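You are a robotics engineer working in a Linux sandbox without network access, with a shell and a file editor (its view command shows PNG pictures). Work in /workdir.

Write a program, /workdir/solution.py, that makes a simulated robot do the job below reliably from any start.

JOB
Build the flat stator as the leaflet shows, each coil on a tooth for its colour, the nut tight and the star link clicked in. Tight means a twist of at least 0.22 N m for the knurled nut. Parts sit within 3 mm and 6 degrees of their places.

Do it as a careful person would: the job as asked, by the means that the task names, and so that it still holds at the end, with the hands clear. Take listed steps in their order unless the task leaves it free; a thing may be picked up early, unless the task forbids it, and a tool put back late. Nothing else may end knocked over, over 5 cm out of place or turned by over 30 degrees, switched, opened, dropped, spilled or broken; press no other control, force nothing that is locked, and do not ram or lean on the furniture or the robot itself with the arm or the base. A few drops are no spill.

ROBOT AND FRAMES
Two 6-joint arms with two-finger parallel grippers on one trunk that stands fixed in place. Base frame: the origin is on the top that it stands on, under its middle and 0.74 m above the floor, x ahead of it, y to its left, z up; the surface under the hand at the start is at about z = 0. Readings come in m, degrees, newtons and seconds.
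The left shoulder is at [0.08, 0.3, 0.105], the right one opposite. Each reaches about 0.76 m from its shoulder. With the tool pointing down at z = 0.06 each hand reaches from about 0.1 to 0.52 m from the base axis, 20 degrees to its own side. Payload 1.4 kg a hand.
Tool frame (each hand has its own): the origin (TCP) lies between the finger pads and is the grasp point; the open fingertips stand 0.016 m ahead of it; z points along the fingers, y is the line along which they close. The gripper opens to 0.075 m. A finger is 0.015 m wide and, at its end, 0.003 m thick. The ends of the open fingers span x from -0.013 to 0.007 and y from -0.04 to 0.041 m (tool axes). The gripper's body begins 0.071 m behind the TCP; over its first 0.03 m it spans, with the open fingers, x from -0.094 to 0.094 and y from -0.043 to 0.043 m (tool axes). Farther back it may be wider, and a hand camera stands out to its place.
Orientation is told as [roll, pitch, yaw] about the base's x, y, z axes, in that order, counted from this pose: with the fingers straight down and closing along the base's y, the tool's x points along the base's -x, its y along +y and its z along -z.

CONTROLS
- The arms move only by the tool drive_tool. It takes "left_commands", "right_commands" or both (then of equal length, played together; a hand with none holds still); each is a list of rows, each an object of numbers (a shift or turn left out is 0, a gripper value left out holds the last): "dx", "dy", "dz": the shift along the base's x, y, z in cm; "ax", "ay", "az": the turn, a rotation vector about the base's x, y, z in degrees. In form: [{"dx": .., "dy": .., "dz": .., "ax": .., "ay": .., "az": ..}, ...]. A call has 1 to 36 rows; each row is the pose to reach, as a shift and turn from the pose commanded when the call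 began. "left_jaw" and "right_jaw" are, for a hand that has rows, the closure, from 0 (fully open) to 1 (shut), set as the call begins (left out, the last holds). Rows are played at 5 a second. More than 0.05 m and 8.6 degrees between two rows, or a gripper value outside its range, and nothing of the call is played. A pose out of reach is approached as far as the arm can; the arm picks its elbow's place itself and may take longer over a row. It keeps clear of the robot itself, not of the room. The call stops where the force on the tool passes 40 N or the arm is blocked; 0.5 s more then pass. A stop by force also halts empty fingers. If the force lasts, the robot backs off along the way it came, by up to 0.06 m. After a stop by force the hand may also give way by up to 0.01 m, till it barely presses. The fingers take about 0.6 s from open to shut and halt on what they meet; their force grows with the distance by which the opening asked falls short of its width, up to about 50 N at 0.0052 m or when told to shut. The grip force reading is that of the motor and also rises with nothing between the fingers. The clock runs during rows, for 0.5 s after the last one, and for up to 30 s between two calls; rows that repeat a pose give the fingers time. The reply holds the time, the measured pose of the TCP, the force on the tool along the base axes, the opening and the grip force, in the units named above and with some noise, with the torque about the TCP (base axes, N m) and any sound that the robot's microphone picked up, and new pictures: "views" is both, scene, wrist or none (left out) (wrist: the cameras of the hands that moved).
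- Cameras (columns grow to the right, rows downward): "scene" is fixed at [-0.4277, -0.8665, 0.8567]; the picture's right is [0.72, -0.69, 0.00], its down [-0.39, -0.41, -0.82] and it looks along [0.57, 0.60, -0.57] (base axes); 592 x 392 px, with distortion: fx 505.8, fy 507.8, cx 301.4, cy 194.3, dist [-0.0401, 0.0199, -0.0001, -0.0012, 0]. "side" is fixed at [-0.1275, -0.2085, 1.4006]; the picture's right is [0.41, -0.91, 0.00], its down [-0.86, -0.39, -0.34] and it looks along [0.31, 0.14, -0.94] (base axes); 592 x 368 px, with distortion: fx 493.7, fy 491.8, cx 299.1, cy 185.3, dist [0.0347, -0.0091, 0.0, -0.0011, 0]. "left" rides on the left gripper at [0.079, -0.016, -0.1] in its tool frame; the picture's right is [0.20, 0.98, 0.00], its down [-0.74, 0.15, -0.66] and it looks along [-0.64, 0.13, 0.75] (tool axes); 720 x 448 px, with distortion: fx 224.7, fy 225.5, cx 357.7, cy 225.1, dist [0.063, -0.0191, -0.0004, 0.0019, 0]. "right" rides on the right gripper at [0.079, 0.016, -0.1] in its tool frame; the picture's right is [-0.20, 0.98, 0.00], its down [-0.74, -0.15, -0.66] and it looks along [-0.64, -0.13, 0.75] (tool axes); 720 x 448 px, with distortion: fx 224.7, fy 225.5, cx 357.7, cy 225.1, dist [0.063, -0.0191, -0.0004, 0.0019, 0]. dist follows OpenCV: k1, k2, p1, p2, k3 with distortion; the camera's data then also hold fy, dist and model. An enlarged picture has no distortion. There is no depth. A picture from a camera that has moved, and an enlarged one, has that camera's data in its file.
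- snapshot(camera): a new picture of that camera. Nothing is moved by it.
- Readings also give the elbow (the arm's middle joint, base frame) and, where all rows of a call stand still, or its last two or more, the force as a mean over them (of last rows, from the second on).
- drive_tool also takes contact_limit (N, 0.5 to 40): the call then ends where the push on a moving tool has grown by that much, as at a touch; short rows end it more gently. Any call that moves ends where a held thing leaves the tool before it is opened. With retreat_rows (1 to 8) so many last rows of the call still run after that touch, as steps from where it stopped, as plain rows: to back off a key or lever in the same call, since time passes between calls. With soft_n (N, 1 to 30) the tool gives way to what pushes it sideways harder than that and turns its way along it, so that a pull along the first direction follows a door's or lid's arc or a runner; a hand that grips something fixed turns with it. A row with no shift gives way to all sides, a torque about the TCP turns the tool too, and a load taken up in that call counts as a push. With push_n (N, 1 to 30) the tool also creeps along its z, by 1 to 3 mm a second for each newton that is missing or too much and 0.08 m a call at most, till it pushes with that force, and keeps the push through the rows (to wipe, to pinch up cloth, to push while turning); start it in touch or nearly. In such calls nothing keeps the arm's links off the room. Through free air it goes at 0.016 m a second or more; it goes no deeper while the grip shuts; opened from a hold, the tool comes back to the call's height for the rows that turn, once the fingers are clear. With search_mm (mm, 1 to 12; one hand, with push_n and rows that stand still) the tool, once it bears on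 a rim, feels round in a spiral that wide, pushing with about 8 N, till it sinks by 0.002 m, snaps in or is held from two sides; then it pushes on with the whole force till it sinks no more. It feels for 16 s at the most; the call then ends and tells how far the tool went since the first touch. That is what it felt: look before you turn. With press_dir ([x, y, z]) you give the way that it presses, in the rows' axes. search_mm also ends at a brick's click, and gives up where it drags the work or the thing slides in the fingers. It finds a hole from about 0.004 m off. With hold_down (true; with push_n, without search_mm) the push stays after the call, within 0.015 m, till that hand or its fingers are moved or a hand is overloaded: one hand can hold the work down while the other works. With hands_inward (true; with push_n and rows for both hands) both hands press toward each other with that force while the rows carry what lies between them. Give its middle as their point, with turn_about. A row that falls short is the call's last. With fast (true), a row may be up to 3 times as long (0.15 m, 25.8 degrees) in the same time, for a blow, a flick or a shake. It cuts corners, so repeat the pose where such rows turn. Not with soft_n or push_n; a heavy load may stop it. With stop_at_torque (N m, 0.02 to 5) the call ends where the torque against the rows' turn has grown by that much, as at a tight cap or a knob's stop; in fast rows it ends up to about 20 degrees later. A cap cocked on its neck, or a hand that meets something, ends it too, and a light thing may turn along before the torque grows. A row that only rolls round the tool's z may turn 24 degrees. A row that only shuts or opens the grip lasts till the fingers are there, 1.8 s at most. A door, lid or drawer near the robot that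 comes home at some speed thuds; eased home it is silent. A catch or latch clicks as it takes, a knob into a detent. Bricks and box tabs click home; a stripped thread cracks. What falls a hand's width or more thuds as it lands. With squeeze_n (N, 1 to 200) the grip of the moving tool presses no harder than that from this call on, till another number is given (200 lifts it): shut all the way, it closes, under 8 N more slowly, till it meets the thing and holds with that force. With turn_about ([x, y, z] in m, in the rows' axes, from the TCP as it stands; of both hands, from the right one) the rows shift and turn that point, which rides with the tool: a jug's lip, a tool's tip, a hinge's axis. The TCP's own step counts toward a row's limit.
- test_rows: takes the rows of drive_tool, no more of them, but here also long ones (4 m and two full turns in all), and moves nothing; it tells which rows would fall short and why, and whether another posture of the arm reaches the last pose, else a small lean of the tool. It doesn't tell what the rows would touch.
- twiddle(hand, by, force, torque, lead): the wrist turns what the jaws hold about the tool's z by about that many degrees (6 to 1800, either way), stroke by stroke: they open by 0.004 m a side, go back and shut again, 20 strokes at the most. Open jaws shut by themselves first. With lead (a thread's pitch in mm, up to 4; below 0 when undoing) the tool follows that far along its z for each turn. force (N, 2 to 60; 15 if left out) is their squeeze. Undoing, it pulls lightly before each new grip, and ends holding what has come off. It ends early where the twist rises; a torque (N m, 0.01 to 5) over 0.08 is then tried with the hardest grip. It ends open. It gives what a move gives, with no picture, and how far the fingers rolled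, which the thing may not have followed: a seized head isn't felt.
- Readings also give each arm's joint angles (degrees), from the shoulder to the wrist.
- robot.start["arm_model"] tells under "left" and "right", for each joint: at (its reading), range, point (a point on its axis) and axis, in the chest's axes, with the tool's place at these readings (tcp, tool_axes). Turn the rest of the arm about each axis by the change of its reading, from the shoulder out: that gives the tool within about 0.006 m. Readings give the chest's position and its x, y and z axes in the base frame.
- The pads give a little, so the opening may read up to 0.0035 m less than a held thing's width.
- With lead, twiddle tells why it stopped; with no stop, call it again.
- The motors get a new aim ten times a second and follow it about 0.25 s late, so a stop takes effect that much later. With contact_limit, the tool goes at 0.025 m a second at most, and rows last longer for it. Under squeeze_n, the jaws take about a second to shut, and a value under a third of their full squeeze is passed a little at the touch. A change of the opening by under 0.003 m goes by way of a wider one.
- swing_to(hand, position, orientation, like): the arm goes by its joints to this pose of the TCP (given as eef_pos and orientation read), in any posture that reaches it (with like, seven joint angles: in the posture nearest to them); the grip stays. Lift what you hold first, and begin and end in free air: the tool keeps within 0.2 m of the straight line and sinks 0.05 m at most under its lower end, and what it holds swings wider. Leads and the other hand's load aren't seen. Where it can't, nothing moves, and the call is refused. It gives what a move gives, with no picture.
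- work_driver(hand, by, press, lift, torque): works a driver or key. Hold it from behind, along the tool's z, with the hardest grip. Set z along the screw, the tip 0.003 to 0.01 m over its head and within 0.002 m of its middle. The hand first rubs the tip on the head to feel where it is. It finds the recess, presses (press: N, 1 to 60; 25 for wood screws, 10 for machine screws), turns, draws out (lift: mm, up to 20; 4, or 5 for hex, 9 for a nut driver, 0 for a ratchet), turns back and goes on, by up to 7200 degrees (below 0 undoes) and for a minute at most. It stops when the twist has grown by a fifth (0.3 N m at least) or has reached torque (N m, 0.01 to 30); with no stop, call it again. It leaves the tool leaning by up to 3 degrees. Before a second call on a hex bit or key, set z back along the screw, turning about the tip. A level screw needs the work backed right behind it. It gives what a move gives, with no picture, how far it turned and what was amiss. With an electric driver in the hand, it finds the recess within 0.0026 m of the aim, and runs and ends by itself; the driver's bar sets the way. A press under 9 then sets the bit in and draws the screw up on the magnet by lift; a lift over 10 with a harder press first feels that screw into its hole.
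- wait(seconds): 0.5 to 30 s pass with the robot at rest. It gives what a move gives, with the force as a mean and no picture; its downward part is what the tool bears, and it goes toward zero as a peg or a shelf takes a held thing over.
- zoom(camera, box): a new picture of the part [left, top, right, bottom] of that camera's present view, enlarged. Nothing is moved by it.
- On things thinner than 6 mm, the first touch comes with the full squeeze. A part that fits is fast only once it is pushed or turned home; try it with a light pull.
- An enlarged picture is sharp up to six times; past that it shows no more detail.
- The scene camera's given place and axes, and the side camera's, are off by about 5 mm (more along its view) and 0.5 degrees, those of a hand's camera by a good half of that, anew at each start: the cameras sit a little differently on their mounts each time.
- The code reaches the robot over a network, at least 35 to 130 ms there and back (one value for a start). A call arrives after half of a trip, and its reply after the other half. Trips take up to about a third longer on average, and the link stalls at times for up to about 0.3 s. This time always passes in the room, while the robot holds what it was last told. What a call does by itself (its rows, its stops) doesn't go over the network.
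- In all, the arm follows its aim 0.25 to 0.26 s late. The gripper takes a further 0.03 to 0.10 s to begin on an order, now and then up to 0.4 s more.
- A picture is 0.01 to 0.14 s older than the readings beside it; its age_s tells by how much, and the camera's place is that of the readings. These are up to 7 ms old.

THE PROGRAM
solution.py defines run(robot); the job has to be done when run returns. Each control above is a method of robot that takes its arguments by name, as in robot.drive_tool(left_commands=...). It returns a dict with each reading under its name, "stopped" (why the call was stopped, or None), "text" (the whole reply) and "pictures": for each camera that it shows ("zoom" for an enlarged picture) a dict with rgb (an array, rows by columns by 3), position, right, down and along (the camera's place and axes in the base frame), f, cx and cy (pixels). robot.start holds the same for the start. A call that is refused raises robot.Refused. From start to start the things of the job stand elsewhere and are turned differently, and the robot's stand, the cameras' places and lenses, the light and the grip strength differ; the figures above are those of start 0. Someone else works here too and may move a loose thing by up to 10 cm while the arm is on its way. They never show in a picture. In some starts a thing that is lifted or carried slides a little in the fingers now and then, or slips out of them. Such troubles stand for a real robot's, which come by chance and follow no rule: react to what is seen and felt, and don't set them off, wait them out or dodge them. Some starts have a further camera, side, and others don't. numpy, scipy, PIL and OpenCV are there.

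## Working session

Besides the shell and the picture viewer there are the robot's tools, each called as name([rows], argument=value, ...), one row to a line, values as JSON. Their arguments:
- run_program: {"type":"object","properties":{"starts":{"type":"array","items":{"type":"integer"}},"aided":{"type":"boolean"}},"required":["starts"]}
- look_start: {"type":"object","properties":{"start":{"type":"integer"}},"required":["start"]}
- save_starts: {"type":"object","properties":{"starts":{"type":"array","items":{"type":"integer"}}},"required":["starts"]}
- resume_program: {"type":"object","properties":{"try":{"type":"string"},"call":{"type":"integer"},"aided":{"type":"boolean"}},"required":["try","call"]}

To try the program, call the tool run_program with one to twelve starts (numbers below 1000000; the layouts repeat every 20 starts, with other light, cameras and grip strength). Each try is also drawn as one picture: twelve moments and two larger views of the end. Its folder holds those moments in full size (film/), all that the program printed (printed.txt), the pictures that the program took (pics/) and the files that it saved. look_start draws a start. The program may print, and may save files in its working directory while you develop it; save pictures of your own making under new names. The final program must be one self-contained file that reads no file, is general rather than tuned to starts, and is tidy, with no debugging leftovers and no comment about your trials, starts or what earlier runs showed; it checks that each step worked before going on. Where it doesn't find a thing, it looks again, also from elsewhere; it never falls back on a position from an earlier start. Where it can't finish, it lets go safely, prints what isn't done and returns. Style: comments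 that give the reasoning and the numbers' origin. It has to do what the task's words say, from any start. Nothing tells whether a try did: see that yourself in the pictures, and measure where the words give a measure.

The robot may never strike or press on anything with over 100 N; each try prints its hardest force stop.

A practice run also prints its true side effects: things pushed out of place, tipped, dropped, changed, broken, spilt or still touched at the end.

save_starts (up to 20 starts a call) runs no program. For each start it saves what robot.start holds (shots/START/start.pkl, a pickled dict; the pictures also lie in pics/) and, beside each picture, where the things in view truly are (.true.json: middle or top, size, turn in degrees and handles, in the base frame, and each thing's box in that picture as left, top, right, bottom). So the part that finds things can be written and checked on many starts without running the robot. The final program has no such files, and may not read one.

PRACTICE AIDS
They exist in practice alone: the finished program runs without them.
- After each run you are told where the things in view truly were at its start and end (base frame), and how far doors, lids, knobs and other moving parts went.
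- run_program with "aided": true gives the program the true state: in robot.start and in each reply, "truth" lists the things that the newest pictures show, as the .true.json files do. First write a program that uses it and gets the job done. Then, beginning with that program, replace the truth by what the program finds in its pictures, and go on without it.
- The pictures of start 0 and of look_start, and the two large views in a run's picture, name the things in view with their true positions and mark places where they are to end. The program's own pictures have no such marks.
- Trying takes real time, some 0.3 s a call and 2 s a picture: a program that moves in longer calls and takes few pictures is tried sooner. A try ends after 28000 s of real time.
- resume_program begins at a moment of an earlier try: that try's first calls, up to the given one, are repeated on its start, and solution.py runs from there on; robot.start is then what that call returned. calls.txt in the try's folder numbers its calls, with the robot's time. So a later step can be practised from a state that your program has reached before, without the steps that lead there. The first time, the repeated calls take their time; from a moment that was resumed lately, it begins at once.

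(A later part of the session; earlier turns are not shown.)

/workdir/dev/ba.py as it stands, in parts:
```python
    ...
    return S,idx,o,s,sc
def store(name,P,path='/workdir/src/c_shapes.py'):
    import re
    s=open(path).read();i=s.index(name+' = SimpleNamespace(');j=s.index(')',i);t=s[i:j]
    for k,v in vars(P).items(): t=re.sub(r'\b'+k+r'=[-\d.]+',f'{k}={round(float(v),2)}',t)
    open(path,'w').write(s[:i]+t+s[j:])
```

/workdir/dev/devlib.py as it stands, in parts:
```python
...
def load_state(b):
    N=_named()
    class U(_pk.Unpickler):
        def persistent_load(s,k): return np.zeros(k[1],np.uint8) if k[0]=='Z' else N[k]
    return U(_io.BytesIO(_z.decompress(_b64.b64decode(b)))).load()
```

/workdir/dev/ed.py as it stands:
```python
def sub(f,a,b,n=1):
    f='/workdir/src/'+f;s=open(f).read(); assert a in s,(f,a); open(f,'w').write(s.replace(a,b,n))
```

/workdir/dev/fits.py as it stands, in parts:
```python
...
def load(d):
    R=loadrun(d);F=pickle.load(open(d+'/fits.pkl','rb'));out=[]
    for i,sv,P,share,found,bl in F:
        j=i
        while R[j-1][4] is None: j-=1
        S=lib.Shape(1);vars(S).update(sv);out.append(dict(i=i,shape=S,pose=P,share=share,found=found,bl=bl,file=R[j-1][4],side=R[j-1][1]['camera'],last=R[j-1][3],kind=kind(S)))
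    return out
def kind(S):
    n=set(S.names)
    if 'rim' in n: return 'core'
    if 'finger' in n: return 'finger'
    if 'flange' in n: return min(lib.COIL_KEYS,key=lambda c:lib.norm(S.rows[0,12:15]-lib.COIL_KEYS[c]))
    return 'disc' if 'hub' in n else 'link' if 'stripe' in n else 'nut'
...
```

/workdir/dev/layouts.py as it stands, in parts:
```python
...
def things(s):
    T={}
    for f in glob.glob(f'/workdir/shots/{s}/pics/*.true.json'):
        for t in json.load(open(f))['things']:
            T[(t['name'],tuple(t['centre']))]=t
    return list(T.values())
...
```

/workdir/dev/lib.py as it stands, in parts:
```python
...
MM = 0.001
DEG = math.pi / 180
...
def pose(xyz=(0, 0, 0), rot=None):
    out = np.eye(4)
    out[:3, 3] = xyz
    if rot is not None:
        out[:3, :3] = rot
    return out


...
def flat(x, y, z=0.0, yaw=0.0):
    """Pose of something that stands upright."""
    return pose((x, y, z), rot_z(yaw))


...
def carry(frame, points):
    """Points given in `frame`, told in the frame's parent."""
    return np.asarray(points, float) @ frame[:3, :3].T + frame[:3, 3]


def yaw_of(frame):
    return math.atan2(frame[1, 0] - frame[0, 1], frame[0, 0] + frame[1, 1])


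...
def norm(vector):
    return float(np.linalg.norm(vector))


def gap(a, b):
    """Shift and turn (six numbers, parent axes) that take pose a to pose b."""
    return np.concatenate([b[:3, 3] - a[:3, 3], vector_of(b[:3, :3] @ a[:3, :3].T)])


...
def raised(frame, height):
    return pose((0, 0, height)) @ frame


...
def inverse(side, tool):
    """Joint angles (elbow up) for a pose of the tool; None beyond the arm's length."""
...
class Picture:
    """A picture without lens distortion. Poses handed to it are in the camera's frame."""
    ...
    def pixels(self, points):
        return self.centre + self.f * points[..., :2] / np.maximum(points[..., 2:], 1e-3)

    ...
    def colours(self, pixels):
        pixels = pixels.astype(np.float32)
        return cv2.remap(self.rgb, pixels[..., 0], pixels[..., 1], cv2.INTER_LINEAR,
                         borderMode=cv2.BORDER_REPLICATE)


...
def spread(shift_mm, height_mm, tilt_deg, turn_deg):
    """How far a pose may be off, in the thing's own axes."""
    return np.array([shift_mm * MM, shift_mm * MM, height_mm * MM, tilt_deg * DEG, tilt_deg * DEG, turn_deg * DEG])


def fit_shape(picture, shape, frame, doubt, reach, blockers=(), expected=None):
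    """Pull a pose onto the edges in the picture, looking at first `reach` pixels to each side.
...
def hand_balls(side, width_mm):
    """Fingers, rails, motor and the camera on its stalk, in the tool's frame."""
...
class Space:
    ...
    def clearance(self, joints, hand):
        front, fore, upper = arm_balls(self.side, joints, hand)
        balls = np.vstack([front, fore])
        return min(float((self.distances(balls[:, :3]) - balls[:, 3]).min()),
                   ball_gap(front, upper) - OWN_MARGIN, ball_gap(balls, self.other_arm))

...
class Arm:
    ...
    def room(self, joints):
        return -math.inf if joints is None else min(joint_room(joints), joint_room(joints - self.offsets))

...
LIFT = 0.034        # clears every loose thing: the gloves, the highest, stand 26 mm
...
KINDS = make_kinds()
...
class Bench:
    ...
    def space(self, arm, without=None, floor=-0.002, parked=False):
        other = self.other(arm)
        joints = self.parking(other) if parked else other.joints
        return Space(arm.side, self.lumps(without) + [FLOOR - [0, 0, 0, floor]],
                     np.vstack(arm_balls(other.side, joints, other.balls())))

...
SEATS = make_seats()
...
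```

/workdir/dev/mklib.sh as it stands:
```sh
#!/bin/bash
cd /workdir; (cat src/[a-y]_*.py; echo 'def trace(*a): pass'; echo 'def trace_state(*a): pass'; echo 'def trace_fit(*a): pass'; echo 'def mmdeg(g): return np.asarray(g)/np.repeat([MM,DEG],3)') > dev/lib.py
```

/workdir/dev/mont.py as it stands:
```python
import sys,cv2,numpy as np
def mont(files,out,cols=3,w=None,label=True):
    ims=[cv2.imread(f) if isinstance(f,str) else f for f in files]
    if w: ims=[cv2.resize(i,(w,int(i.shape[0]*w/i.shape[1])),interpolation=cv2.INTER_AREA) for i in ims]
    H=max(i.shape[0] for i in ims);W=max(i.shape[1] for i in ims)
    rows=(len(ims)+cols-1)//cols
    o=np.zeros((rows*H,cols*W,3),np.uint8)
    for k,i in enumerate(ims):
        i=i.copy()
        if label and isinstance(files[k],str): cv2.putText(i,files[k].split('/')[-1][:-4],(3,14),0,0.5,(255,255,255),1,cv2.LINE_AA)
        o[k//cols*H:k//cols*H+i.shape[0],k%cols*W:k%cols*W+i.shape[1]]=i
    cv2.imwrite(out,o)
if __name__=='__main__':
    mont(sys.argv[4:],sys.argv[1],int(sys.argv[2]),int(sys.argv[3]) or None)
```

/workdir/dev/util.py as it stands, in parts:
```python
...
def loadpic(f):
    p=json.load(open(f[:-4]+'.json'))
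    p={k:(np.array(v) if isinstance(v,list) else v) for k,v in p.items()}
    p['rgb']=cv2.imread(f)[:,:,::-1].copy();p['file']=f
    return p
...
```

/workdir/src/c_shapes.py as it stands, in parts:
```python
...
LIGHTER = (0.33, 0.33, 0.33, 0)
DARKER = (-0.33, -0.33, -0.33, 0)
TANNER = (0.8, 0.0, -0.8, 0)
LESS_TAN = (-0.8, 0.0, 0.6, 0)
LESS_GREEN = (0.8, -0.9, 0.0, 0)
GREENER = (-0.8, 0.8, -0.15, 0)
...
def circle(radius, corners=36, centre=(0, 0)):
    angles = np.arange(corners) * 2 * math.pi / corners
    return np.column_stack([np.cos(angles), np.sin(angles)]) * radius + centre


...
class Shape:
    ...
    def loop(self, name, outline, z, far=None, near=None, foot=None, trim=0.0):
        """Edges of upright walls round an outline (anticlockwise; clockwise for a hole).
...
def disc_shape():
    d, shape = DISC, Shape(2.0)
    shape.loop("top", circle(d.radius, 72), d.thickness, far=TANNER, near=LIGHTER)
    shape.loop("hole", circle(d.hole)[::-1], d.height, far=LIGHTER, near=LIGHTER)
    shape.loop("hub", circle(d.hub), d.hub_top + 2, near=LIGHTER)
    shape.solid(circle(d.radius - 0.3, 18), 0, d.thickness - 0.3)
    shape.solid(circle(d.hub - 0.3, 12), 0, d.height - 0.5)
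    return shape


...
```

```bash
cd /workdir/dev && sed -i 's/S.rows\[0,12:15\]-lib.COIL_KEYS\[c\]/S.rows[0,12:15]-lib.COIL_KEYS[c][:3]/' fits.py && python3 fits.py 020_start17 | cut -c1-1000; python3 fits.py 020_start12 | cut -c1-1000;  python3 fits.py 020_start8 | cut -c1-800
```

```text
1:fin0.96/132 2:fin1.00/138 5:cor0.94/404 9:cor0.96/456 13:cor0.95/366 15:cor0.98/287 17:cor0.96/296 19:cor0.95/358 21:cor0.95/327 24:cor0.97/353 26:cor0.97/414 28:cor0.97/359 30:cor0.99/343 32:cor0.98/337 35:red1.00/211 36:red1.00/149 37:blu1.00/211 38:blu1.00/162 39:blu1.00/174 40:lin0.90/105 41:yel0.97/205 42:yel0.18/42 43:yel1.00/183 44:dis0.22/40 45:dis0.13/19 46:dis0.21/37 47:nut1.00/104 48:nut0.84/27 51:dis0.99/175 52:dis0.17/30 57:red1.00/105 76:dis0.99/137 79:dis0.25/44 93:dis0.21/24 99:red1.00/173 103:red0.91/135 105:cor0.96/274 106:red0.94/140 108:cor0.95/274 109:red0.95/142 114:cor0.90/296 115:red1.00/106 119:red1.00/173 121:red1.00/173 125:red1.00/148 127:cor0.89/279 128:red0.96/145 130:cor0.92/298 131:red0.96/145 133:cor0.92/279 134:red0.95/144 139:cor0.91/325 140:red0.89/105 144:red1.00/138 148:red0.95/118 150:cor0.89/289 151:red1.00/124 153:cor0.89/274 154:red1.00/124 156:cor0.91/283 157:red1.00/124 162:cor0.91/333 163:red0.73/69 167:dis0.16/27 170:dis0.12/21 186:dis0.0
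1:fin1.00/138 2:fin0.93/128 5:cor0.97/447 9:cor0.97/454 13:cor0.97/386 15:cor0.99/308 17:cor0.99/315 19:cor0.98/390 21:cor0.96/359 24:cor0.96/324 26:cor0.97/393 28:cor0.97/318 30:cor0.98/320 32:cor0.97/345 35:red1.00/211 36:red0.94/198 37:red1.00/211 38:blu1.00/236 39:blu1.00/211 40:blu1.00/211 41:yel0.95/201 42:yel1.00/211 43:dis0.14/24 46:lin0.94/166 47:yel0.14/18 48:dis0.99/137 49:dis0.13/23 50:nut1.00/97 57:yel1.00/167 63:lin0.42/64 64:nut1.00/103 67:lin0.43/66 70:lin0.00/0 76:red1.00/138 78:red1.00/138 82:red0.94/137 84:cor0.96/330 85:red1.00/123 87:cor0.96/321 88:red1.00/130 90:cor0.96/316 91:red1.00/125 96:cor0.97/360 97:red0.87/82 101:red1.00/173 103:red1.00/173 107:red1.00/151 109:cor0.97/290 110:red0.99/150 112:cor0.96/298 113:red0.99/149 115:cor0.96/298 116:red0.98/148 118:cor0.96/285 119:red0.97/147 124:cor0.94/303 125:red1.00/105 130:red1.00/173 132:red1.00/173 136:red0.97/143 138:cor0.97/248 139:red1.00/147 141:cor0.94/251 142:red1.00/147 144:cor0.95/231 145:red0.97/143 1
1:fin0.93/129 2:fin0.86/119 5:cor0.94/378 9:cor0.97/503 13:cor0.98/306 15:cor0.93/334 17:cor0.95/371 19:cor0.94/407 21:cor0.94/367 24:cor0.96/410 26:cor0.95/399 28:cor0.99/330 30:cor0.98/320 32:cor0.94/400 35:red1.00/232 36:blu0.99/209 37:blu1.00/185 38:yel1.00/167 39:yel1.00/211 40:yel0.91/211 41:dis1.00/192 44:red1.00/232 45:lin0.90/131 48:yel0.14/23 49:nut1.00/99 52:red1.00/162 53:blu0.78/35 59:lin0.31/47 60:lin0.29/19 65:lin0.39/39 70:red1.00/173 74:red0.96/140 76:cor0.96/282 77:red1.00/147 79:cor0.96/276 80:red1.00/147 85:cor0.91/314 86:red1.00/129 91:red1.00/138 93:red1.00/155 97:red0.98/121 99:cor0.91/291 100:red0.99/122 102:cor0.94/292 103:red1.00/123 105:cor0.94/289 106:red1.00/123 108:cor0.94/292 109:red1.00/123 114:cor0.94/349 115:red0.94/88 119:red1.00/183 121:red1.00/173 125:r
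```

```bash
cd /workdir/dev && python3 fits.py 020_start17 42 47 48 41 && cp m.png a1.png && python3 fits.py 020_start8 53 && cp m.png a2.png; ls /workdir/runs/020_start17/pics | head -50
```

```text
000_left.json
000_left.png
000_right.json
000_right.png
000_scene.json
000_scene.png
000_side.json
000_side.png
001_zoom.json
001_zoom.png
002_zoom.json
002_zoom.png
004_left.json
004_left.png
005_zoom.json
005_zoom.png
009_right.json
009_right.png
010_zoom.json
010_zoom.png
016_zoom.json
016_zoom.png
018_zoom.json
018_zoom.png
020_zoom.json
020_zoom.png
023_zoom.json
023_zoom.png
025_zoom.json
025_zoom.png
030_zoom.json
030_zoom.png
032_zoom.json
032_zoom.png
034_zoom.json
034_zoom.png
037_zoom.json
037_zoom.png
039_zoom.json
039_zoom.png
042_right.json
042_right.png
043_zoom.json
043_zoom.png
044_zoom.json
044_zoom.png
045_zoom.json
045_zoom.png
046_zoom.json
046_zoom.png
```

View /workdir/dev/a1.png

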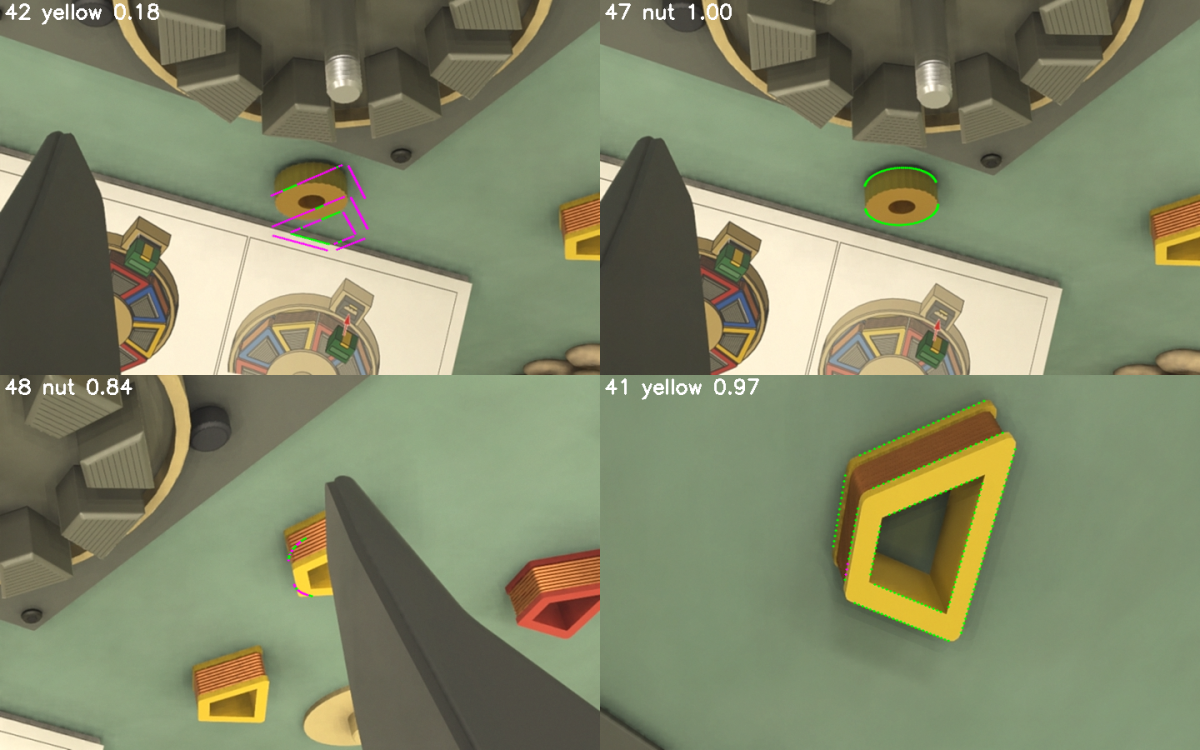

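```bash
cd /workdir/dev && python3 fits.py 020_start10 | tr ' ' '\n' | awk -F: '$1>325 && $1<375' | tr '\n' ' '; python3 fits.py 020_start10 337 341 344 347; for s in 6 9 10 12 13; do echo; echo "== $s"; grep -E "stroke|twist|started" /workdir/runs/020_start$s/trace.txt | awk '{if($2=="twist") printf "%s/%s ", $3,$4; else printf "\n%s ", $0}' | tail -5 | cut -c1-330; done; echo; grep -A22 -B3 -m1 "pick star" /workdir/runs/020_start12/trace.txt | cut -c1-100
```

```text
326:cor0.95/312 327:blu1.00/94 331:dis1.00/170 333:dis0.99/164 337:dis0.98/142 339:cor0.89/232 340:dis0.60/87 341:dis0.71/103 343:cor0.88/197 344:dis0.59/85 345:dis0.56/81 347:dis0.95/138 354:dis0.99/163 358:dis0.95/138 360:cor0.94/253 361:dis0.60/88 362:dis0.65/96 364:cor0.92/246 365:dis0.62/91 367:cor0.94/245 368:dis0.61/89 370:cor0.92/247 371:dis0.61/88 373:cor0.95/251 374:dis0.62/90 
== 6
442  stroke 4.85 True 229.33 0.05 0.02 33.90 
449  stroke 3.58 True 229.33 0.01 0.08 32.40 
456  stroke 2.36 True 228.94 0.02 0.07 33.60 
465  stroke 0.91 True 228.64 0.02 0.09 32.70 
472  stroke 0.36 False 12.52 0.02 -0.06 32.30 0.10/-0.90 0.25/-1.40 0.14/-1.99 0.19/-2.28 0.22/-2.67 0.23/-2.85 0.29/-2.63 0.26/-3.11 0.27/-3.08 0.30/-3.25 0.35/-3.61 0.36/-3.57 0.33/-3.63 0.36/-3.67 0.46/-4.03 

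== 9
441  stroke 3.04 True 229.23 0.07 0.12 33.40 
448  stroke 2.47 True 229.63 0.03 0.07 32.40 
457  stroke 1.57 True 229.43 0.03 0.12 33.00 
464  stroke 0.28 False 17.13 0.04 -0.07 32.70 0.04/-0.80 0.23/-1.30 0.21/-2.00 0.26/-1.89 0.15/-1.99 0.25/-2.38 0.24/-2.28 0.26/-2.17 0.35/-2.66 0.28/-2.66 0.18/-2.15 0.11/-1.84 0.21/-1.52 0.21/-1.90 0.20/-2.19 
487  stroke 0.36 False 1.23 0.03 -0.13 32.30 -0.04/-1.00 0.07/-1.90 0.24/-2.60 0.34/-3.10 0.44/-3.30 0.44/-3.19 0.47/-3.38 

== 10
439  stroke 3.48 True 229.49 0.04 0.07 32.80 
446  stroke 2.65 True 229.49 0.03 0.10 33.50 
455  stroke 1.27 True 228.79 0.03 0.07 32.10 
462  stroke 0.14 False 13.70 0.04 -0.03 33.00 0.03/-1.00 0.21/-1.60 0.23/-2.40 0.32/-2.10 0.24/-2.60 0.25/-2.80 0.33/-2.30 0.36/-2.51 0.27/-2.70 0.32/-3.10 0.35/-2.70 0.32/-2.90 0.37/-2.90 0.34/-2.60 0.42/-3.00 
485  stroke 0.13 False 0.61 0.04 -0.14 33.10 0.02/-1.00 0.28/-1.90 0.32/-2.60 0.43/-3.20 0.39/-3.59 0.44/-3.21 0.48/-3.50 

== 12
511  stroke 2.06 True 99.38 0.04 0.08 32.40 
518  stroke 1.42 True 99.28 0.01 0.08 32.60 
525  stroke 1.00 True 104.28 0.05 0.12 32.80 
532  stroke 0.53 False 43.32 0.02 -0.08 32.30 0.05/-0.80 0.18/-1.40 0.17/-1.70 0.28/-1.50 0.24/-1.99 0.25/-1.79 0.23/-1.89 0.32/-2.19 0.39/-1.99 0.31/-2.18 0.32/-2.37 0.30/-2.17 0.33/-2.26 0.40/-2.76 0.43/-2.95 
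555  stroke 0.31 False 0.27 0.00 -0.02 32.70 0.08/-1.00 0.26/-1.90 0.35/-2.50 0.38/-3.00 0.39/-2.82 0.50/-3.32 

== 13
420  stroke 3.56 True 229.29 0.05 0.09 32.50 
427  stroke 2.63 True 229.40 0.01 0.08 33.50 
436  stroke 1.44 True 229.10 0.06 0.03 32.10 
443  stroke 0.47 False 15.88 0.02 -0.06 32.70 0.00/-0.90 0.20/-1.69 0.24/-1.58 0.25/-1.86 0.24/-1.96 0.27/-2.04 0.28/-2.01 0.34/-2.18 0.36/-2.04 0.36/-2.29 0.30/-2.24 0.37/-2.48 0.33/-2.91 0.33/-3.13 0.29/-2.75 
466  stroke 0.40 False 0.59 0.04 -0.16 32.90 0.05/-0.90 0.17/-1.90 0.33/-2.69 0.39/-3.27 0.56/-3.35 

561   twist 0.39 -2.82
562   twist 0.50 -3.32
565 STATE
569 pick star link right 0 [-2.7  1.9 -0.9 -0.7  1.   0.7]
570  down [-0.8  1.1  1.6 -0.2  0.   0.3] [-0.2 -1.   1.3]
571  shut 25.40 [-1.9  0.3  2.4]
573  held 25.40 [-1.  -0.1  0.9  0.3  0.9 -0.6]
576  line [ 0.4 -0.1 18.7 -0.2 -0.1  0.7] [-0.3 -0.9  1.3]
579  line [-0.1 -0.3  9.8 -0.1 -0.2  0.2] [ 0.3 -0.1  1.4]
580  enter [ 0.8 -1.   4.4 -0.1 -0.2  0.1] [0.3 0.2 3.2]
583  line [ 0.9  0.4  9.4 -0.2 -0.3  0.1] [-1.5 -2.2 -0.4]
586  line [-0.6 -0.1  8.8 -0.2  0.2  0.1] [1.2 3.  0.6]
587  enter [ 0.  -0.8  4.5 -0.1  0.1 -0.1] [3.2 3.1 4.1]
590  line [ 0.9  0.4 10.1  0.1 -0.1 -0.1] [-3.1 -3.3 -1.2]
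593  line [ 0.5 -0.   9.8 -0.  -0.  -0.1] [1.5 1.3 0.5]
594  enter [ 0.3 -0.6  4.2 -0.  -0.  -0.2] [2.3 1.6 3.1]
597  line [-0.2 -0.5  8.9 -0.   0.2  0. ] [ 0.1 -0.6 -1.5]
598  enter [-0.8 -0.3  4.9  0.1  0.2  0.1] [0.3 0.1 0.5]
601  line [-0.8 -1.2  9.  -0.1  0.3 -0. ] [ 0.5  1.4 -1.8]
604  line [ 0.3 -0.1 10.4  0.  -0.  -0.1] [-1.5 -2.  -0.9]
605  enter [-0.1 -0.9  4.8  0.   0.1 -0.2] [3.  3.3 5.7]
608  line [ 0.9  0.5 10.5  0.1 -0.1 -0. ] [-3.7 -3.  -0.9]
611  line [ 0.3 -0.1 10.   0.  -0.  -0. ] [0.  0.5 0.2]
612  enter [-0.5 -1.3  4.8 -0.1  0.1 -0. ] [ 0.1 -0.1  1.8]
613 SETBACK the star link won't go on
617  set [-0.8  0.9 -0.8 -0.2  0.2  0.2] [-1.3  0.5 -0.5]
```

View /workdir/dev/m.png

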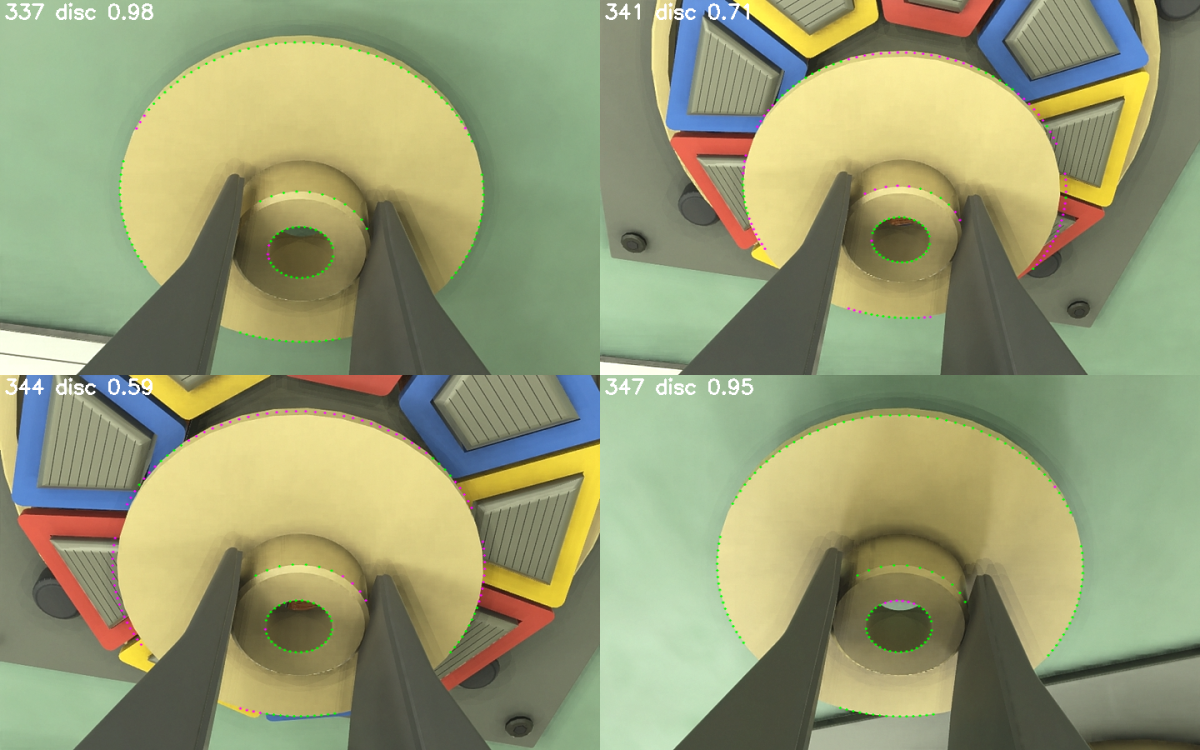

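```bash
cd /workdir/dev && cat > refit.py <<'E'
"""refit.py RUNS kind : refit recorded fits with the present shapes"""
from fits import *
name=sys.argv[2];rng=np.random.default_rng(0)
for d in sorted(glob.glob('/workdir/runs/'+sys.argv[1])):
    o=[]
    for f in load(d):
        if f['kind']!=name or f['share']<0.45: continue
        C=pickle.load(open(d+'/log.pkl','rb'));lens=loadpic(d+f"/pics/000_{f['side']}.png")
        g=lib.HAND_GREY/np.median(lens['rgb'][370:440,320:400].reshape(-1,3),axis=0)
        pic=lib.Picture(loadpic(f['file']),g);S=lib.KINDS[name].shape
        r=lib.fit_shape(pic,S,f['pose'],lib.spread(2,2,4,4),12,f['bl'])
        o.append(f"{f['i']}:{f['share']:.2f}>{r.share:.2f}({lib.norm(lib.gap(f['pose'],r.pose)[:3])*1000:.1f})")
    print(d[14:],*o)
E
python3 - <<'E'
from ed import sub
sub('c_shapes.py','TANNER = (0.8, 0.0, -0.8, 0)\n','TANNER = (0.8, 0.0, -0.8, 0)\nPALER = (0.5, 0.1, 0.4, 0)\n')
sub('c_shapes.py','d.thickness, far=TANNER, near=LIGHTER','d.thickness, far=PALER, near=LIGHTER')
E
./mklib.sh; python3 refit.py '020_*' disc; for s in 6 9 10 12 13; do echo "== $s"; grep -E "enter|push|seated" /workdir/runs/020_start$s/trace.txt | tail -4; done
```

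```text
020_start10 48:1.00>1.00(0.4) 331:1.00>1.00(0.0) 333:0.99>0.99(0.0) 337:0.98>0.98(0.0) 340:0.60>0.99(1.7) 341:0.71>0.97(3.1) 344:0.59>0.98(2.4) 345:0.56>0.97(2.3) 347:0.95>0.96(0.0) 354:0.99>0.99(0.0) 358:0.95>0.88(0.0) 361:0.60>0.99(1.1) 362:0.65>0.69(0.2) 365:0.62>0.99(1.6) 368:0.61>0.99(1.5) 371:0.61>0.99(1.2) 374:0.62>0.99(1.1) 377:0.61>0.99(1.5) 383:0.85>0.99(0.1)
020_start11 52:0.99>0.99(0.2)
020_start12 48:0.99>0.99(0.5) 332:0.99>0.99(0.0) 334:1.00>0.99(0.0) 338:0.73>0.71(0.1) 341:0.91>0.98(0.0) 344:0.92>0.97(0.0) 347:0.90>0.97(0.0) 350:0.66>0.97(0.4) 353:0.67>0.95(0.4) 356:0.65>0.96(0.3) 362:0.82>0.97(0.0)
020_start13 40:0.99>1.00(0.2) 330:0.99>0.99(0.0) 332:0.99>0.99(0.0) 336:0.99>0.99(0.0) 338:0.99>0.99(0.0) 346:0.99>0.99(0.1) 348:1.00>1.00(0.0) 352:0.98>0.98(0.0) 355:0.84>0.92(0.0) 358:0.89>0.96(0.0) 361:0.90>0.95(0.0) 367:0.92>1.00(0.0)
020_start17 51:0.99>0.99(0.3) 76:0.99>0.99(1.8) 207:0.45>0.41(0.8) 614:0.50>0.40(0.8)
020_start6 44:1.00>1.00(0.0) 349:0.99>0.99(0.1) 353:0.71>0.72(0.1) 356:0.63>0.97(1.2) 359:0.92>0.99(0.0) 362:0.94>0.99(0.0) 365:0.94>0.99(0.0) 371:0.84>0.97(0.1)
020_start8 41:1.00>1.00(0.1)
020_start9 43:1.00>1.00(0.1) 349:0.99>0.99(0.1) 351:0.99>0.99(0.0) 353:1.00>0.99(0.0) 358:0.97>0.97(0.0) 360:0.99>0.99(0.0) 368:0.99>0.99(0.1) 372:0.97>0.97(0.0) 375:0.66>0.73(0.2) 378:0.64>0.67(0.1) 384:0.91>0.99(0.0)
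== 6
515  enter [ 0.1  1.4  4.6  0.3 -0.   0.2] [ 0.1 -0.4  0.8]
522  enter [-0.5 -0.2  2.8 -0.4  0.1  0.3] [0.7 2.1 2. ]
523  push [-0.  -0.3 -0.3 -0.3 -0.   0.3] [2.9 6.4 9.5] snap
528  seated [ 0.3  0.7 -0.4 -0.2 -0.   0.3]
== 9
384  seated [ 0.4 -0.2  0.4 -0.  -0.2  0.3]
513  enter [ 0.4  0.2  1.4  0.1 -0.2  1. ] [0.6 0.8 0.7]
514  push [ 1.  -0.8 -0.8 -0.  -0.3  0.8] [-2.3  0.3 12.2] snap
519  seated [ 0.3  0.7 -0.5 -0.4 -0.3  1.5]
== 10
383  seated [ 0.6  0.1  0.6 -0.   0.   0. ]
516  enter [-1.2  0.8  4.  -0.2 -0.2 -0. ] [1.9 2.1 5.2]
517  push [-0.8  0.6 -1.2  0.1  0.1 -0.1] [-0.4 -0.8 11.9] snap
522  seated [ 0.7 -0.6 -1.4 -0.1  0.3 -0.4]
== 12
612  enter [-0.5 -1.3  4.8 -0.1  0.1 -0. ] [ 0.1 -0.1  1.8]
640  enter [ 0.7  0.1  1.9 -0.1 -0.2  0. ] [0.4 0.4 1.5]
641  push [ 1.1 -0.3 -0.7 -0.1 -0.3 -0.1] [ 1.8  3.1 13.9] snap
646  seated [ 0.3  0.6 -0.2 -0.4 -0.1  0.5]
== 13
367  seated [-0.5  0.8  0.   0.1  0.   0.1]
496  enter [ 0.4 -0.4  2.5 -0.1 -0.   0.3] [ 0.5 -0.2  0.9]
497  push [ 0.9 -0.4 -0.9  0.1 -0.   0.2] [ 3.5  3.8 15.2] snap
502  seated [ 0.9 -0.1 -0.3 -0.   0.3  0.1]
```

```bash
cd /workdir/dev && python3 fits.py 020_start12 338 && cp m.png a1.png && python3 fits.py 020_start9 375 && cp m.png a2.png && python3 fits.py 020_start12 578 && cp m.png a3.png && python3 fits.py 020_start12 579 && python3 -c "
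from util import *
mont([cv2.imread(f) for f in ('a1.png','a2.png','a3.png','m.png')],'m2.png',2,700)"
```

```text
(no output)
```

View /workdir/dev/m2.png

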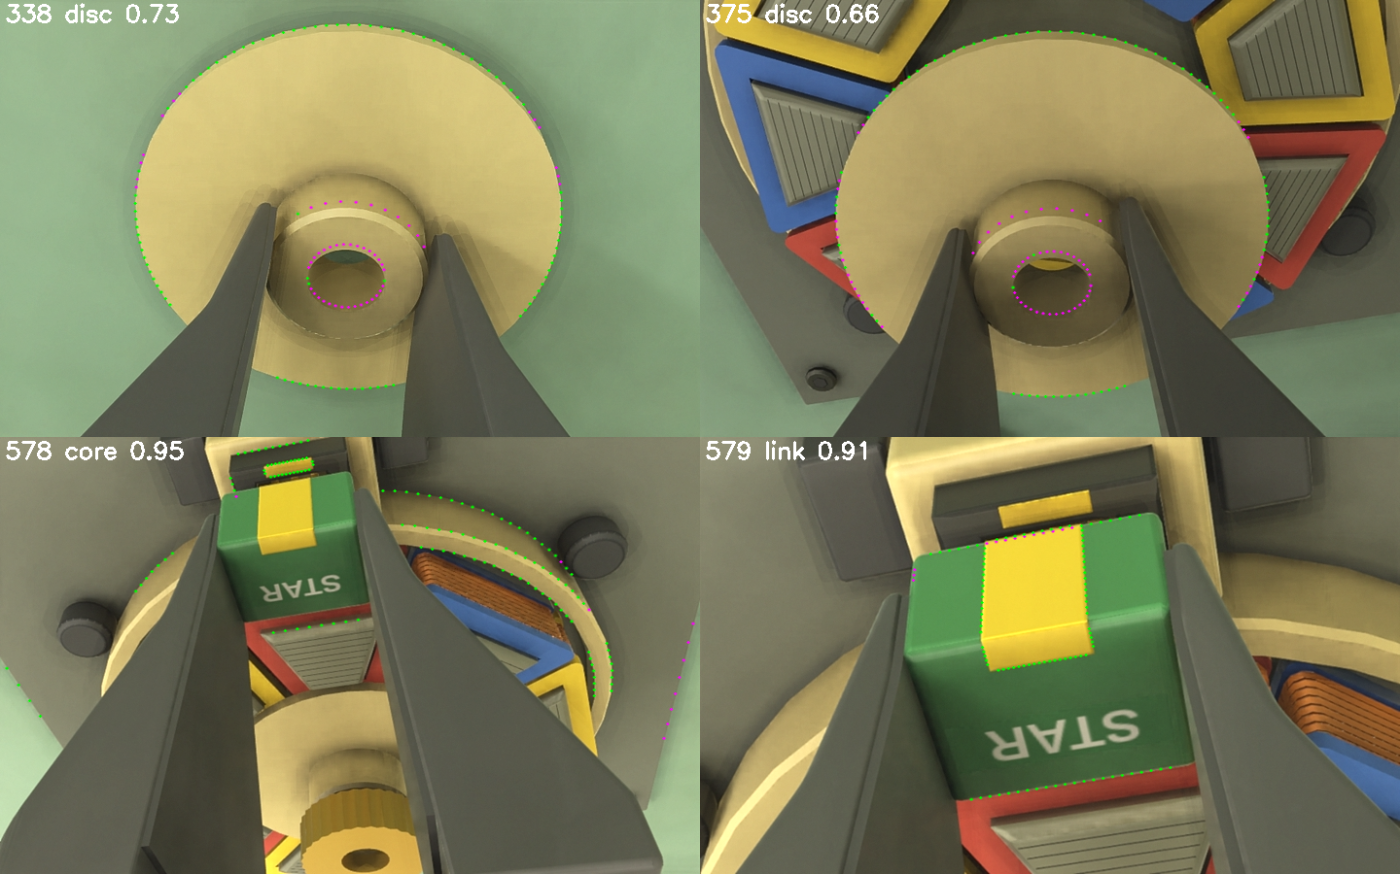

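```bash
cd /workdir/dev && python3 - <<'E'
from ed import sub
sub('c_shapes.py','''    shape.loop("hole", circle(d.hole)[::-1], d.height, far=LIGHTER, near=LIGHTER)
''','''    shape.loop("foot", circle(d.radius, 72), 0, foot=PALER)
    shape.loop("hole", circle(d.hole, 60)[::-1], d.height, far=LIGHTER, near=LIGHTER)
''')
E
./mklib.sh; python3 refit.py '020_*' disc | cut -c1-420; python3 - <<'E'
from fits import *
ims=[]
for d in sorted(glob.glob('/workdir/runs/020_*')):
    for f in load(d):
        if f['kind']=='link' and f['share']>.8 and f['i']<100:
            p=lib.Picture(loadpic(f['file']));c=p.pixels(lib.carry(f['pose'],[0,0,.01]));r=int(p.f*.028/f['pose'][2,3])
            im=cv2.getRectSubPix(p.rgb.astype(np.uint8)[:,:,::-1].copy(),(2*r,2*r),tuple(c));ims.append(cv2.resize(im,(300,300),interpolation=cv2.INTER_CUBIC)[::-1,::-1])
for f in load('/workdir/runs/020_start12'):
    if f['kind']=='core' and 10<f['i']<33:
        p=lib.Picture(loadpic(f['file']));X=lib.carry(f['pose'],[-.091,0,.025]);c=p.pixels(X);r=int(p.f*.024/X[2])
        im=cv2.getRectSubPix(p.rgb.astype(np.uint8)[:,:,::-1].copy(),(2*r,2*r),tuple(c));ims.append(cv2.resize(im,(300,300),interpolation=cv2.INTER_CUBIC)[::-1,::-1])
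mont([np.clip(i*1.5,0,255).astype(np.uint8) for i in ims[:15]],'m.png',5)
E
```

```text
020_start10 48:1.00>0.77(0.4) 331:1.00>0.88(0.1) 333:0.99>0.88(0.1) 337:0.98>0.97(0.0) 340:0.60>0.98(1.7) 341:0.71>0.97(3.1) 344:0.59>0.99(2.4) 345:0.56>0.97(2.3) 347:0.95>0.93(0.0) 354:0.99>0.83(0.0) 358:0.95>0.87(0.0) 361:0.60>0.99(1.1) 362:0.65>0.98(2.4) 365:0.62>0.99(1.6) 368:0.61>0.99(1.5) 371:0.61>1.00(1.2) 374:0.62>0.99(1.1) 377:0.61>1.00(1.5) 383:0.85>0.83(0.1)
020_start11 52:0.99>0.77(0.2)
020_start12 48:0.99>0.75(0.5) 332:0.99>0.87(0.1) 334:1.00>0.92(0.1) 338:0.73>0.98(0.7) 341:0.91>0.98(0.0) 344:0.92>0.98(0.0) 347:0.90>0.98(0.0) 350:0.66>0.98(0.4) 353:0.67>0.97(0.4) 356:0.65>0.98(0.3) 362:0.82>0.88(0.1)
020_start13 40:0.99>0.77(0.2) 330:0.99>0.84(0.0) 332:0.99>0.86(0.0) 336:0.99>0.99(0.0) 338:0.99>1.00(0.0) 346:0.99>0.83(0.1) 348:1.00>0.83(0.0) 352:0.98>0.99(0.0) 355:0.84>0.95(0.0) 358:0.89>0.97(0.0) 361:0.90>0.97(0.0) 367:0.92>0.86(0.1)
020_start17 51:0.99>0.79(0.4) 76:0.99>0.77(1.5) 207:0.45>0.22(2.1) 614:0.50>0.26(3.6)
020_start6 44:1.00>0.63(0.0) 349:0.99>0.83(0.1) 353:0.71>0.96(0.6) 356:0.63>0.98(1.2) 359:0.92>0.99(0.0) 362:0.94>0.99(0.0) 365:0.94>0.99(0.0) 371:0.84>0.85(0.1)
020_start8 41:1.00>0.78(0.1)
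020_start9 43:1.00>0.71(0.0) 349:0.99>0.86(0.1) 351:0.99>0.88(0.1) 353:1.00>0.88(0.1) 358:0.97>0.97(0.0) 360:0.99>0.99(0.0) 368:0.99>0.83(0.1) 372:0.97>0.98(0.0) 375:0.66>0.88(0.7) 378:0.64>0.83(0.6) 384:0.91>0.85(0.0)
```

View /workdir/dev/m.png

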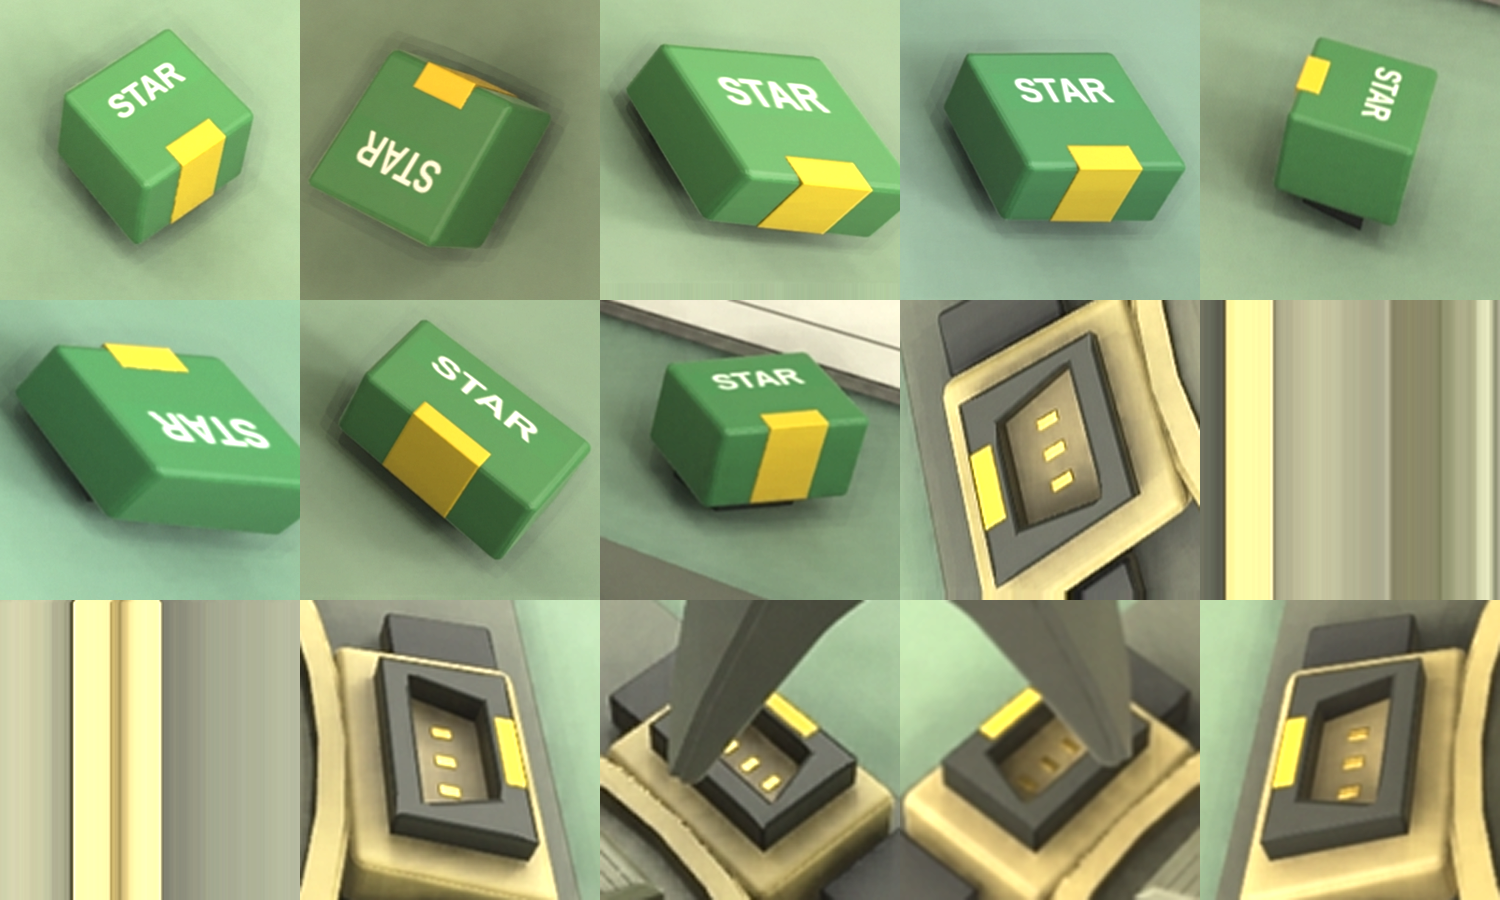

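```bash
cd /workdir/dev && python3 - <<'E'
from ed import sub
sub('c_shapes.py','0, foot=PALER)','0, foot=TANNER)')
E
./mklib.sh; python3 refit.py '020_*' disc | cut -c1-420; cat ed.py; cat > /tmp/p8.py <<'E'
import sys;sys.path.insert(0,'/workdir/dev')
from util import *;from layouts import things
for s in range(20):
    T=things(s);o=[]
    for t in T:
        c=np.array(t['centre'][:2])
        for y in(.3,-.3):
            d=np.linalg.norm(c-[.06,y])
            if d<.125: o.append(f"{t['name']}{c*1000} {d*1000:.0f}")
    print(s,[t['centre'][:2] for t in T if 'core' in t['name']],*o)
E
python3 /tmp/p8.py
```

```text
020_start10 48:1.00>1.00(0.6) 331:1.00>0.96(0.1) 333:0.99>0.98(0.1) 337:0.98>0.97(0.0) 340:0.60>0.98(1.7) 341:0.71>0.97(3.1) 344:0.59>0.99(2.4) 345:0.56>0.96(2.3) 347:0.95>0.94(0.0) 354:0.99>0.85(0.1) 358:0.95>0.89(0.0) 361:0.60>0.97(1.1) 362:0.65>0.96(2.4) 365:0.62>0.99(1.6) 368:0.61>0.98(1.5) 371:0.61>0.99(1.2) 374:0.62>0.99(1.1) 377:0.61>0.99(1.5) 383:0.85>0.84(0.1)
020_start11 52:0.99>0.97(0.8)
020_start12 48:0.99>1.00(0.9) 332:0.99>0.98(0.1) 334:1.00>0.99(0.1) 338:0.73>0.98(0.7) 341:0.91>0.94(0.0) 344:0.92>0.94(0.0) 347:0.90>0.93(0.0) 350:0.66>0.93(0.4) 353:0.67>0.93(0.4) 356:0.65>0.92(0.3) 362:0.82>0.88(0.1)
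020_start13 40:0.99>0.98(0.5) 330:0.99>0.95(0.1) 332:0.99>0.97(0.1) 336:0.99>0.99(0.0) 338:0.99>1.00(0.0) 346:0.99>0.96(0.1) 348:1.00>0.97(0.1) 352:0.98>0.99(0.0) 355:0.84>0.94(0.0) 358:0.89>0.95(0.0) 361:0.90>0.95(0.0) 367:0.92>0.88(0.1)
020_start17 51:0.99>1.00(0.7) 76:0.99>1.00(2.0) 207:0.45>0.25(1.0) 614:0.50>0.22(1.9)
020_start6 44:1.00>0.98(0.5) 349:0.99>0.97(0.2) 353:0.71>0.96(0.6) 356:0.63>0.96(1.2) 359:0.92>0.96(0.0) 362:0.94>0.96(0.0) 365:0.94>0.95(0.0) 371:0.84>0.86(0.1)
020_start8 41:1.00>0.96(0.5)
020_start9 43:1.00>0.98(0.5) 349:0.99>0.95(0.1) 351:0.99>0.96(0.1) 353:1.00>0.96(0.1) 358:0.97>0.98(0.0) 360:0.99>0.99(0.0) 368:0.99>0.95(0.1) 372:0.97>0.98(0.0) 375:0.66>0.86(0.7) 378:0.64>0.78(0.6) 384:0.91>0.86(0.1)
def sub(f,a,b,n=1):
    f='/workdir/src/'+f;s=open(f).read(); assert a in s,(f,a); open(f,'w').write(s.replace(a,b,n))
0 [[0.355, -0.05]]
1 [[0.355, 0.05]] coil[128. 224.] 102
2 [[0.255, -0.05]] coil[ 134. -233.] 100
3 [[0.355, -0.1]] coil[ 154. -347.] 105
4 [[0.355, -0.1]]
5 [[0.355, 0.05]]
6 [[0.305, 0.05]] coil[141. 357.] 99 coil[124. 208.] 112
7 [[0.355, 0.0]] coil[125. 216.] 106
8 [[0.305, -0.15]] coil[ 151. -260.] 99
9 [[0.355, -0.1]] coil[ 136. -218.] 112
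10 [[0.305, 0.05]] coil[153. 225.] 119
11 [[0.355, -0.1]]
12 [[0.355, 0.0]]
13 [[0.355, -0.1]]
14 [[0.355, -0.1]] knurled nut[ 169. -301.] 109
15 [[0.355, -0.1]]
16 [[0.355, -0.1]] coil[ 164. -239.] 121
17 [[0.355, 0.0]]
18 [[0.355, -0.1]] coil[143. 254.] 95
19 [[0.355, -0.1]]
```

```bash
cd /workdir/dev && cat mklib.sh; cat > st.py <<'E'
from util import *;import lib;from lib import *
def state(run,call=None):
    S=pickle.load(open(f'/workdir/runs/{run}/states.pkl','rb'))
    return lib.load_state(S[call or max(S)])
E
cat > t.py <<'E'
from st import *
job=state('020_start8');B=job.bench
p=[p for p in B.parts if p.kind.name=='blue coil' and not p.seat][0];print(p.pose[:3,3],yaw_of(p.pose)/DEG,[a.offsets/DEG for a in B.arms])
for yaw in range(0,360,20):
  F=flat(*p.pose[:2,3],0,yaw*DEG);o=[]
  for arm in B.arms:
    sp=B.space(arm,p,parked=True);nr=0;best=-1;n=0
    for g in p.kind.grips:
        way=[inverse(arm.side,raised(F@g.tool,l)) for l in(0,LIFT)];room=min(arm.room(j) for j in way)
        if room<3*DEG: continue
        nr+=1;c=min(sp.clearance(j,hand_balls(arm.side,round(g.width/MM)+12)) for j in way);best=max(best,c);n+=c>0
    o.append((arm.side,nr,n,round(best*1000,1)))
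  print(yaw,o)
E
python3 t.py
```

```text
#!/bin/bash
cd /workdir; (cat src/[a-y]_*.py; echo 'def trace(*a): pass'; echo 'def trace_state(*a): pass'; echo 'def trace_fit(*a): pass'; echo 'def mmdeg(g): return np.asarray(g)/np.repeat([MM,DEG],3)') > dev/lib.pyTraceback (most recent call last):
  File "/workdir/dev/t.py", line 2, in <module>
    job=state('020_start8');B=job.bench
  File "/workdir/dev/st.py", line 4, in state
    return lib.load_state(S[call or max(S)])
           ^^^^^^^^^^^^^^
AttributeError: module 'lib' has no attribute 'load_state'. Did you mean: 'trace_state'?
```

```bash
cd /workdir/dev && cat > st.py <<'E'
from util import *;import lib;from lib import *;import io,zlib,base64
def state(run,call=None,robot=None):
    S=pickle.load(open(f'/workdir/runs/{run}/states.pkl','rb'))
    N={k:v for k,v in vars(lib).items() if isinstance(v,type)};N.update({('K',k):v for k,v in KINDS.items()});N.update({('S',k,i):s for k,v in SEATS.items() for i,s in enumerate(v)});N['robot']=robot
    class U(pickle.Unpickler):
        def persistent_load(s,k): return np.zeros(k[1],np.uint8) if k[0]=='Z' else N[k]
    return U(io.BytesIO(zlib.decompress(base64.b64decode(S[call or max(S)])))).load()
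E
python3 t.py
```

```text
[ 0.14 -0.26  0.  ] -33.727584432155034 [array([-0.19,  1.46, -0.71, -0.57,  1.38,  2.01]), array([-1.54, -0.18,  0.6 ,  1.09, -0.11, -1.14])]
0 [('left', 9, 0, -2.2), ('right', 54, 2, 3.1)]
20 [('left', 10, 1, 1.2), ('right', 55, 3, 8.3)]
40 [('left', 9, 0, -1.4), ('right', 56, 3, 5.7)]
60 [('left', 7, 0, -11.1), ('right', 52, 5, 5.7)]
80 [('left', 8, 0, -24.3), ('right', 43, 5, 11.3)]
100 [('left', 4, 0, -18.8), ('right', 41, 0, -0.6)]
120 [('left', 8, 0, -0.3), ('right', 40, 3, 5.2)]
140 [('left', 7, 1, 0.7), ('right', 42, 3, 7.0)]
160 [('left', 9, 0, -6.4), ('right', 52, 2, 1.1)]
180 [('left', 10, 0, -16.1), ('right', 50, 1, 3.1)]
200 [('left', 9, 0, -21.8), ('right', 53, 0, -11.0)]
220 [('left', 7, 0, -24.7), ('right', 52, 0, -3.4)]
240 [('left', 7, 0, -21.2), ('right', 51, 5, 5.7)]
260 [('left', 8, 0, -2.0), ('right', 47, 8, 11.3)]
280 [('left', 5, 0, -0.3), ('right', 40, 3, 7.5)]
300 [('left', 8, 0, -2.5), ('right', 40, 1, 0.8)]
320 [('left', 7, 0, -1.1), ('right', 40, 0, -3.5)]
340 [('left', 7, 0, -11.9), ('right', 47, 1, 1.0)]
```

```bash
cd /workdir/dev && python3 - <<'E'
from fits import *
ims=[]
for f in load('/workdir/runs/020_start12'):
    if f['kind']=='core' and f['i'] in (13,19,26,32):
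        p=lib.Picture(loadpic(f['file']));u,v=np.meshgrid(np.arange(-15,15,.06),np.arange(15,-15,-.06))
        X=np.stack([u-91.1,v,u*0+27.33],-1)*.001;im=np.clip(p.colours(p.pixels(lib.carry(f['pose'],X)))[:,:,::-1]*1.8,0,255).astype(np.uint8).copy();o=im.copy()
        for a in range(-14,15,2):
            k=int((a+15)/.06);cv2.line(o,(k,0),(k,500),(255,255,0));cv2.line(o,(0,k),(500,k),(255,255,0));cv2.putText(im,str(a),(k-8,12),0,.4,(255,255,255));cv2.putText(im,str(-a),(0,k+4),0,.4,(255,255,255))
        ims.append(cv2.addWeighted(im,.85,o,.15,0))
mont(ims[:3],'m.png',3)
E
```

```text
(no output)
```

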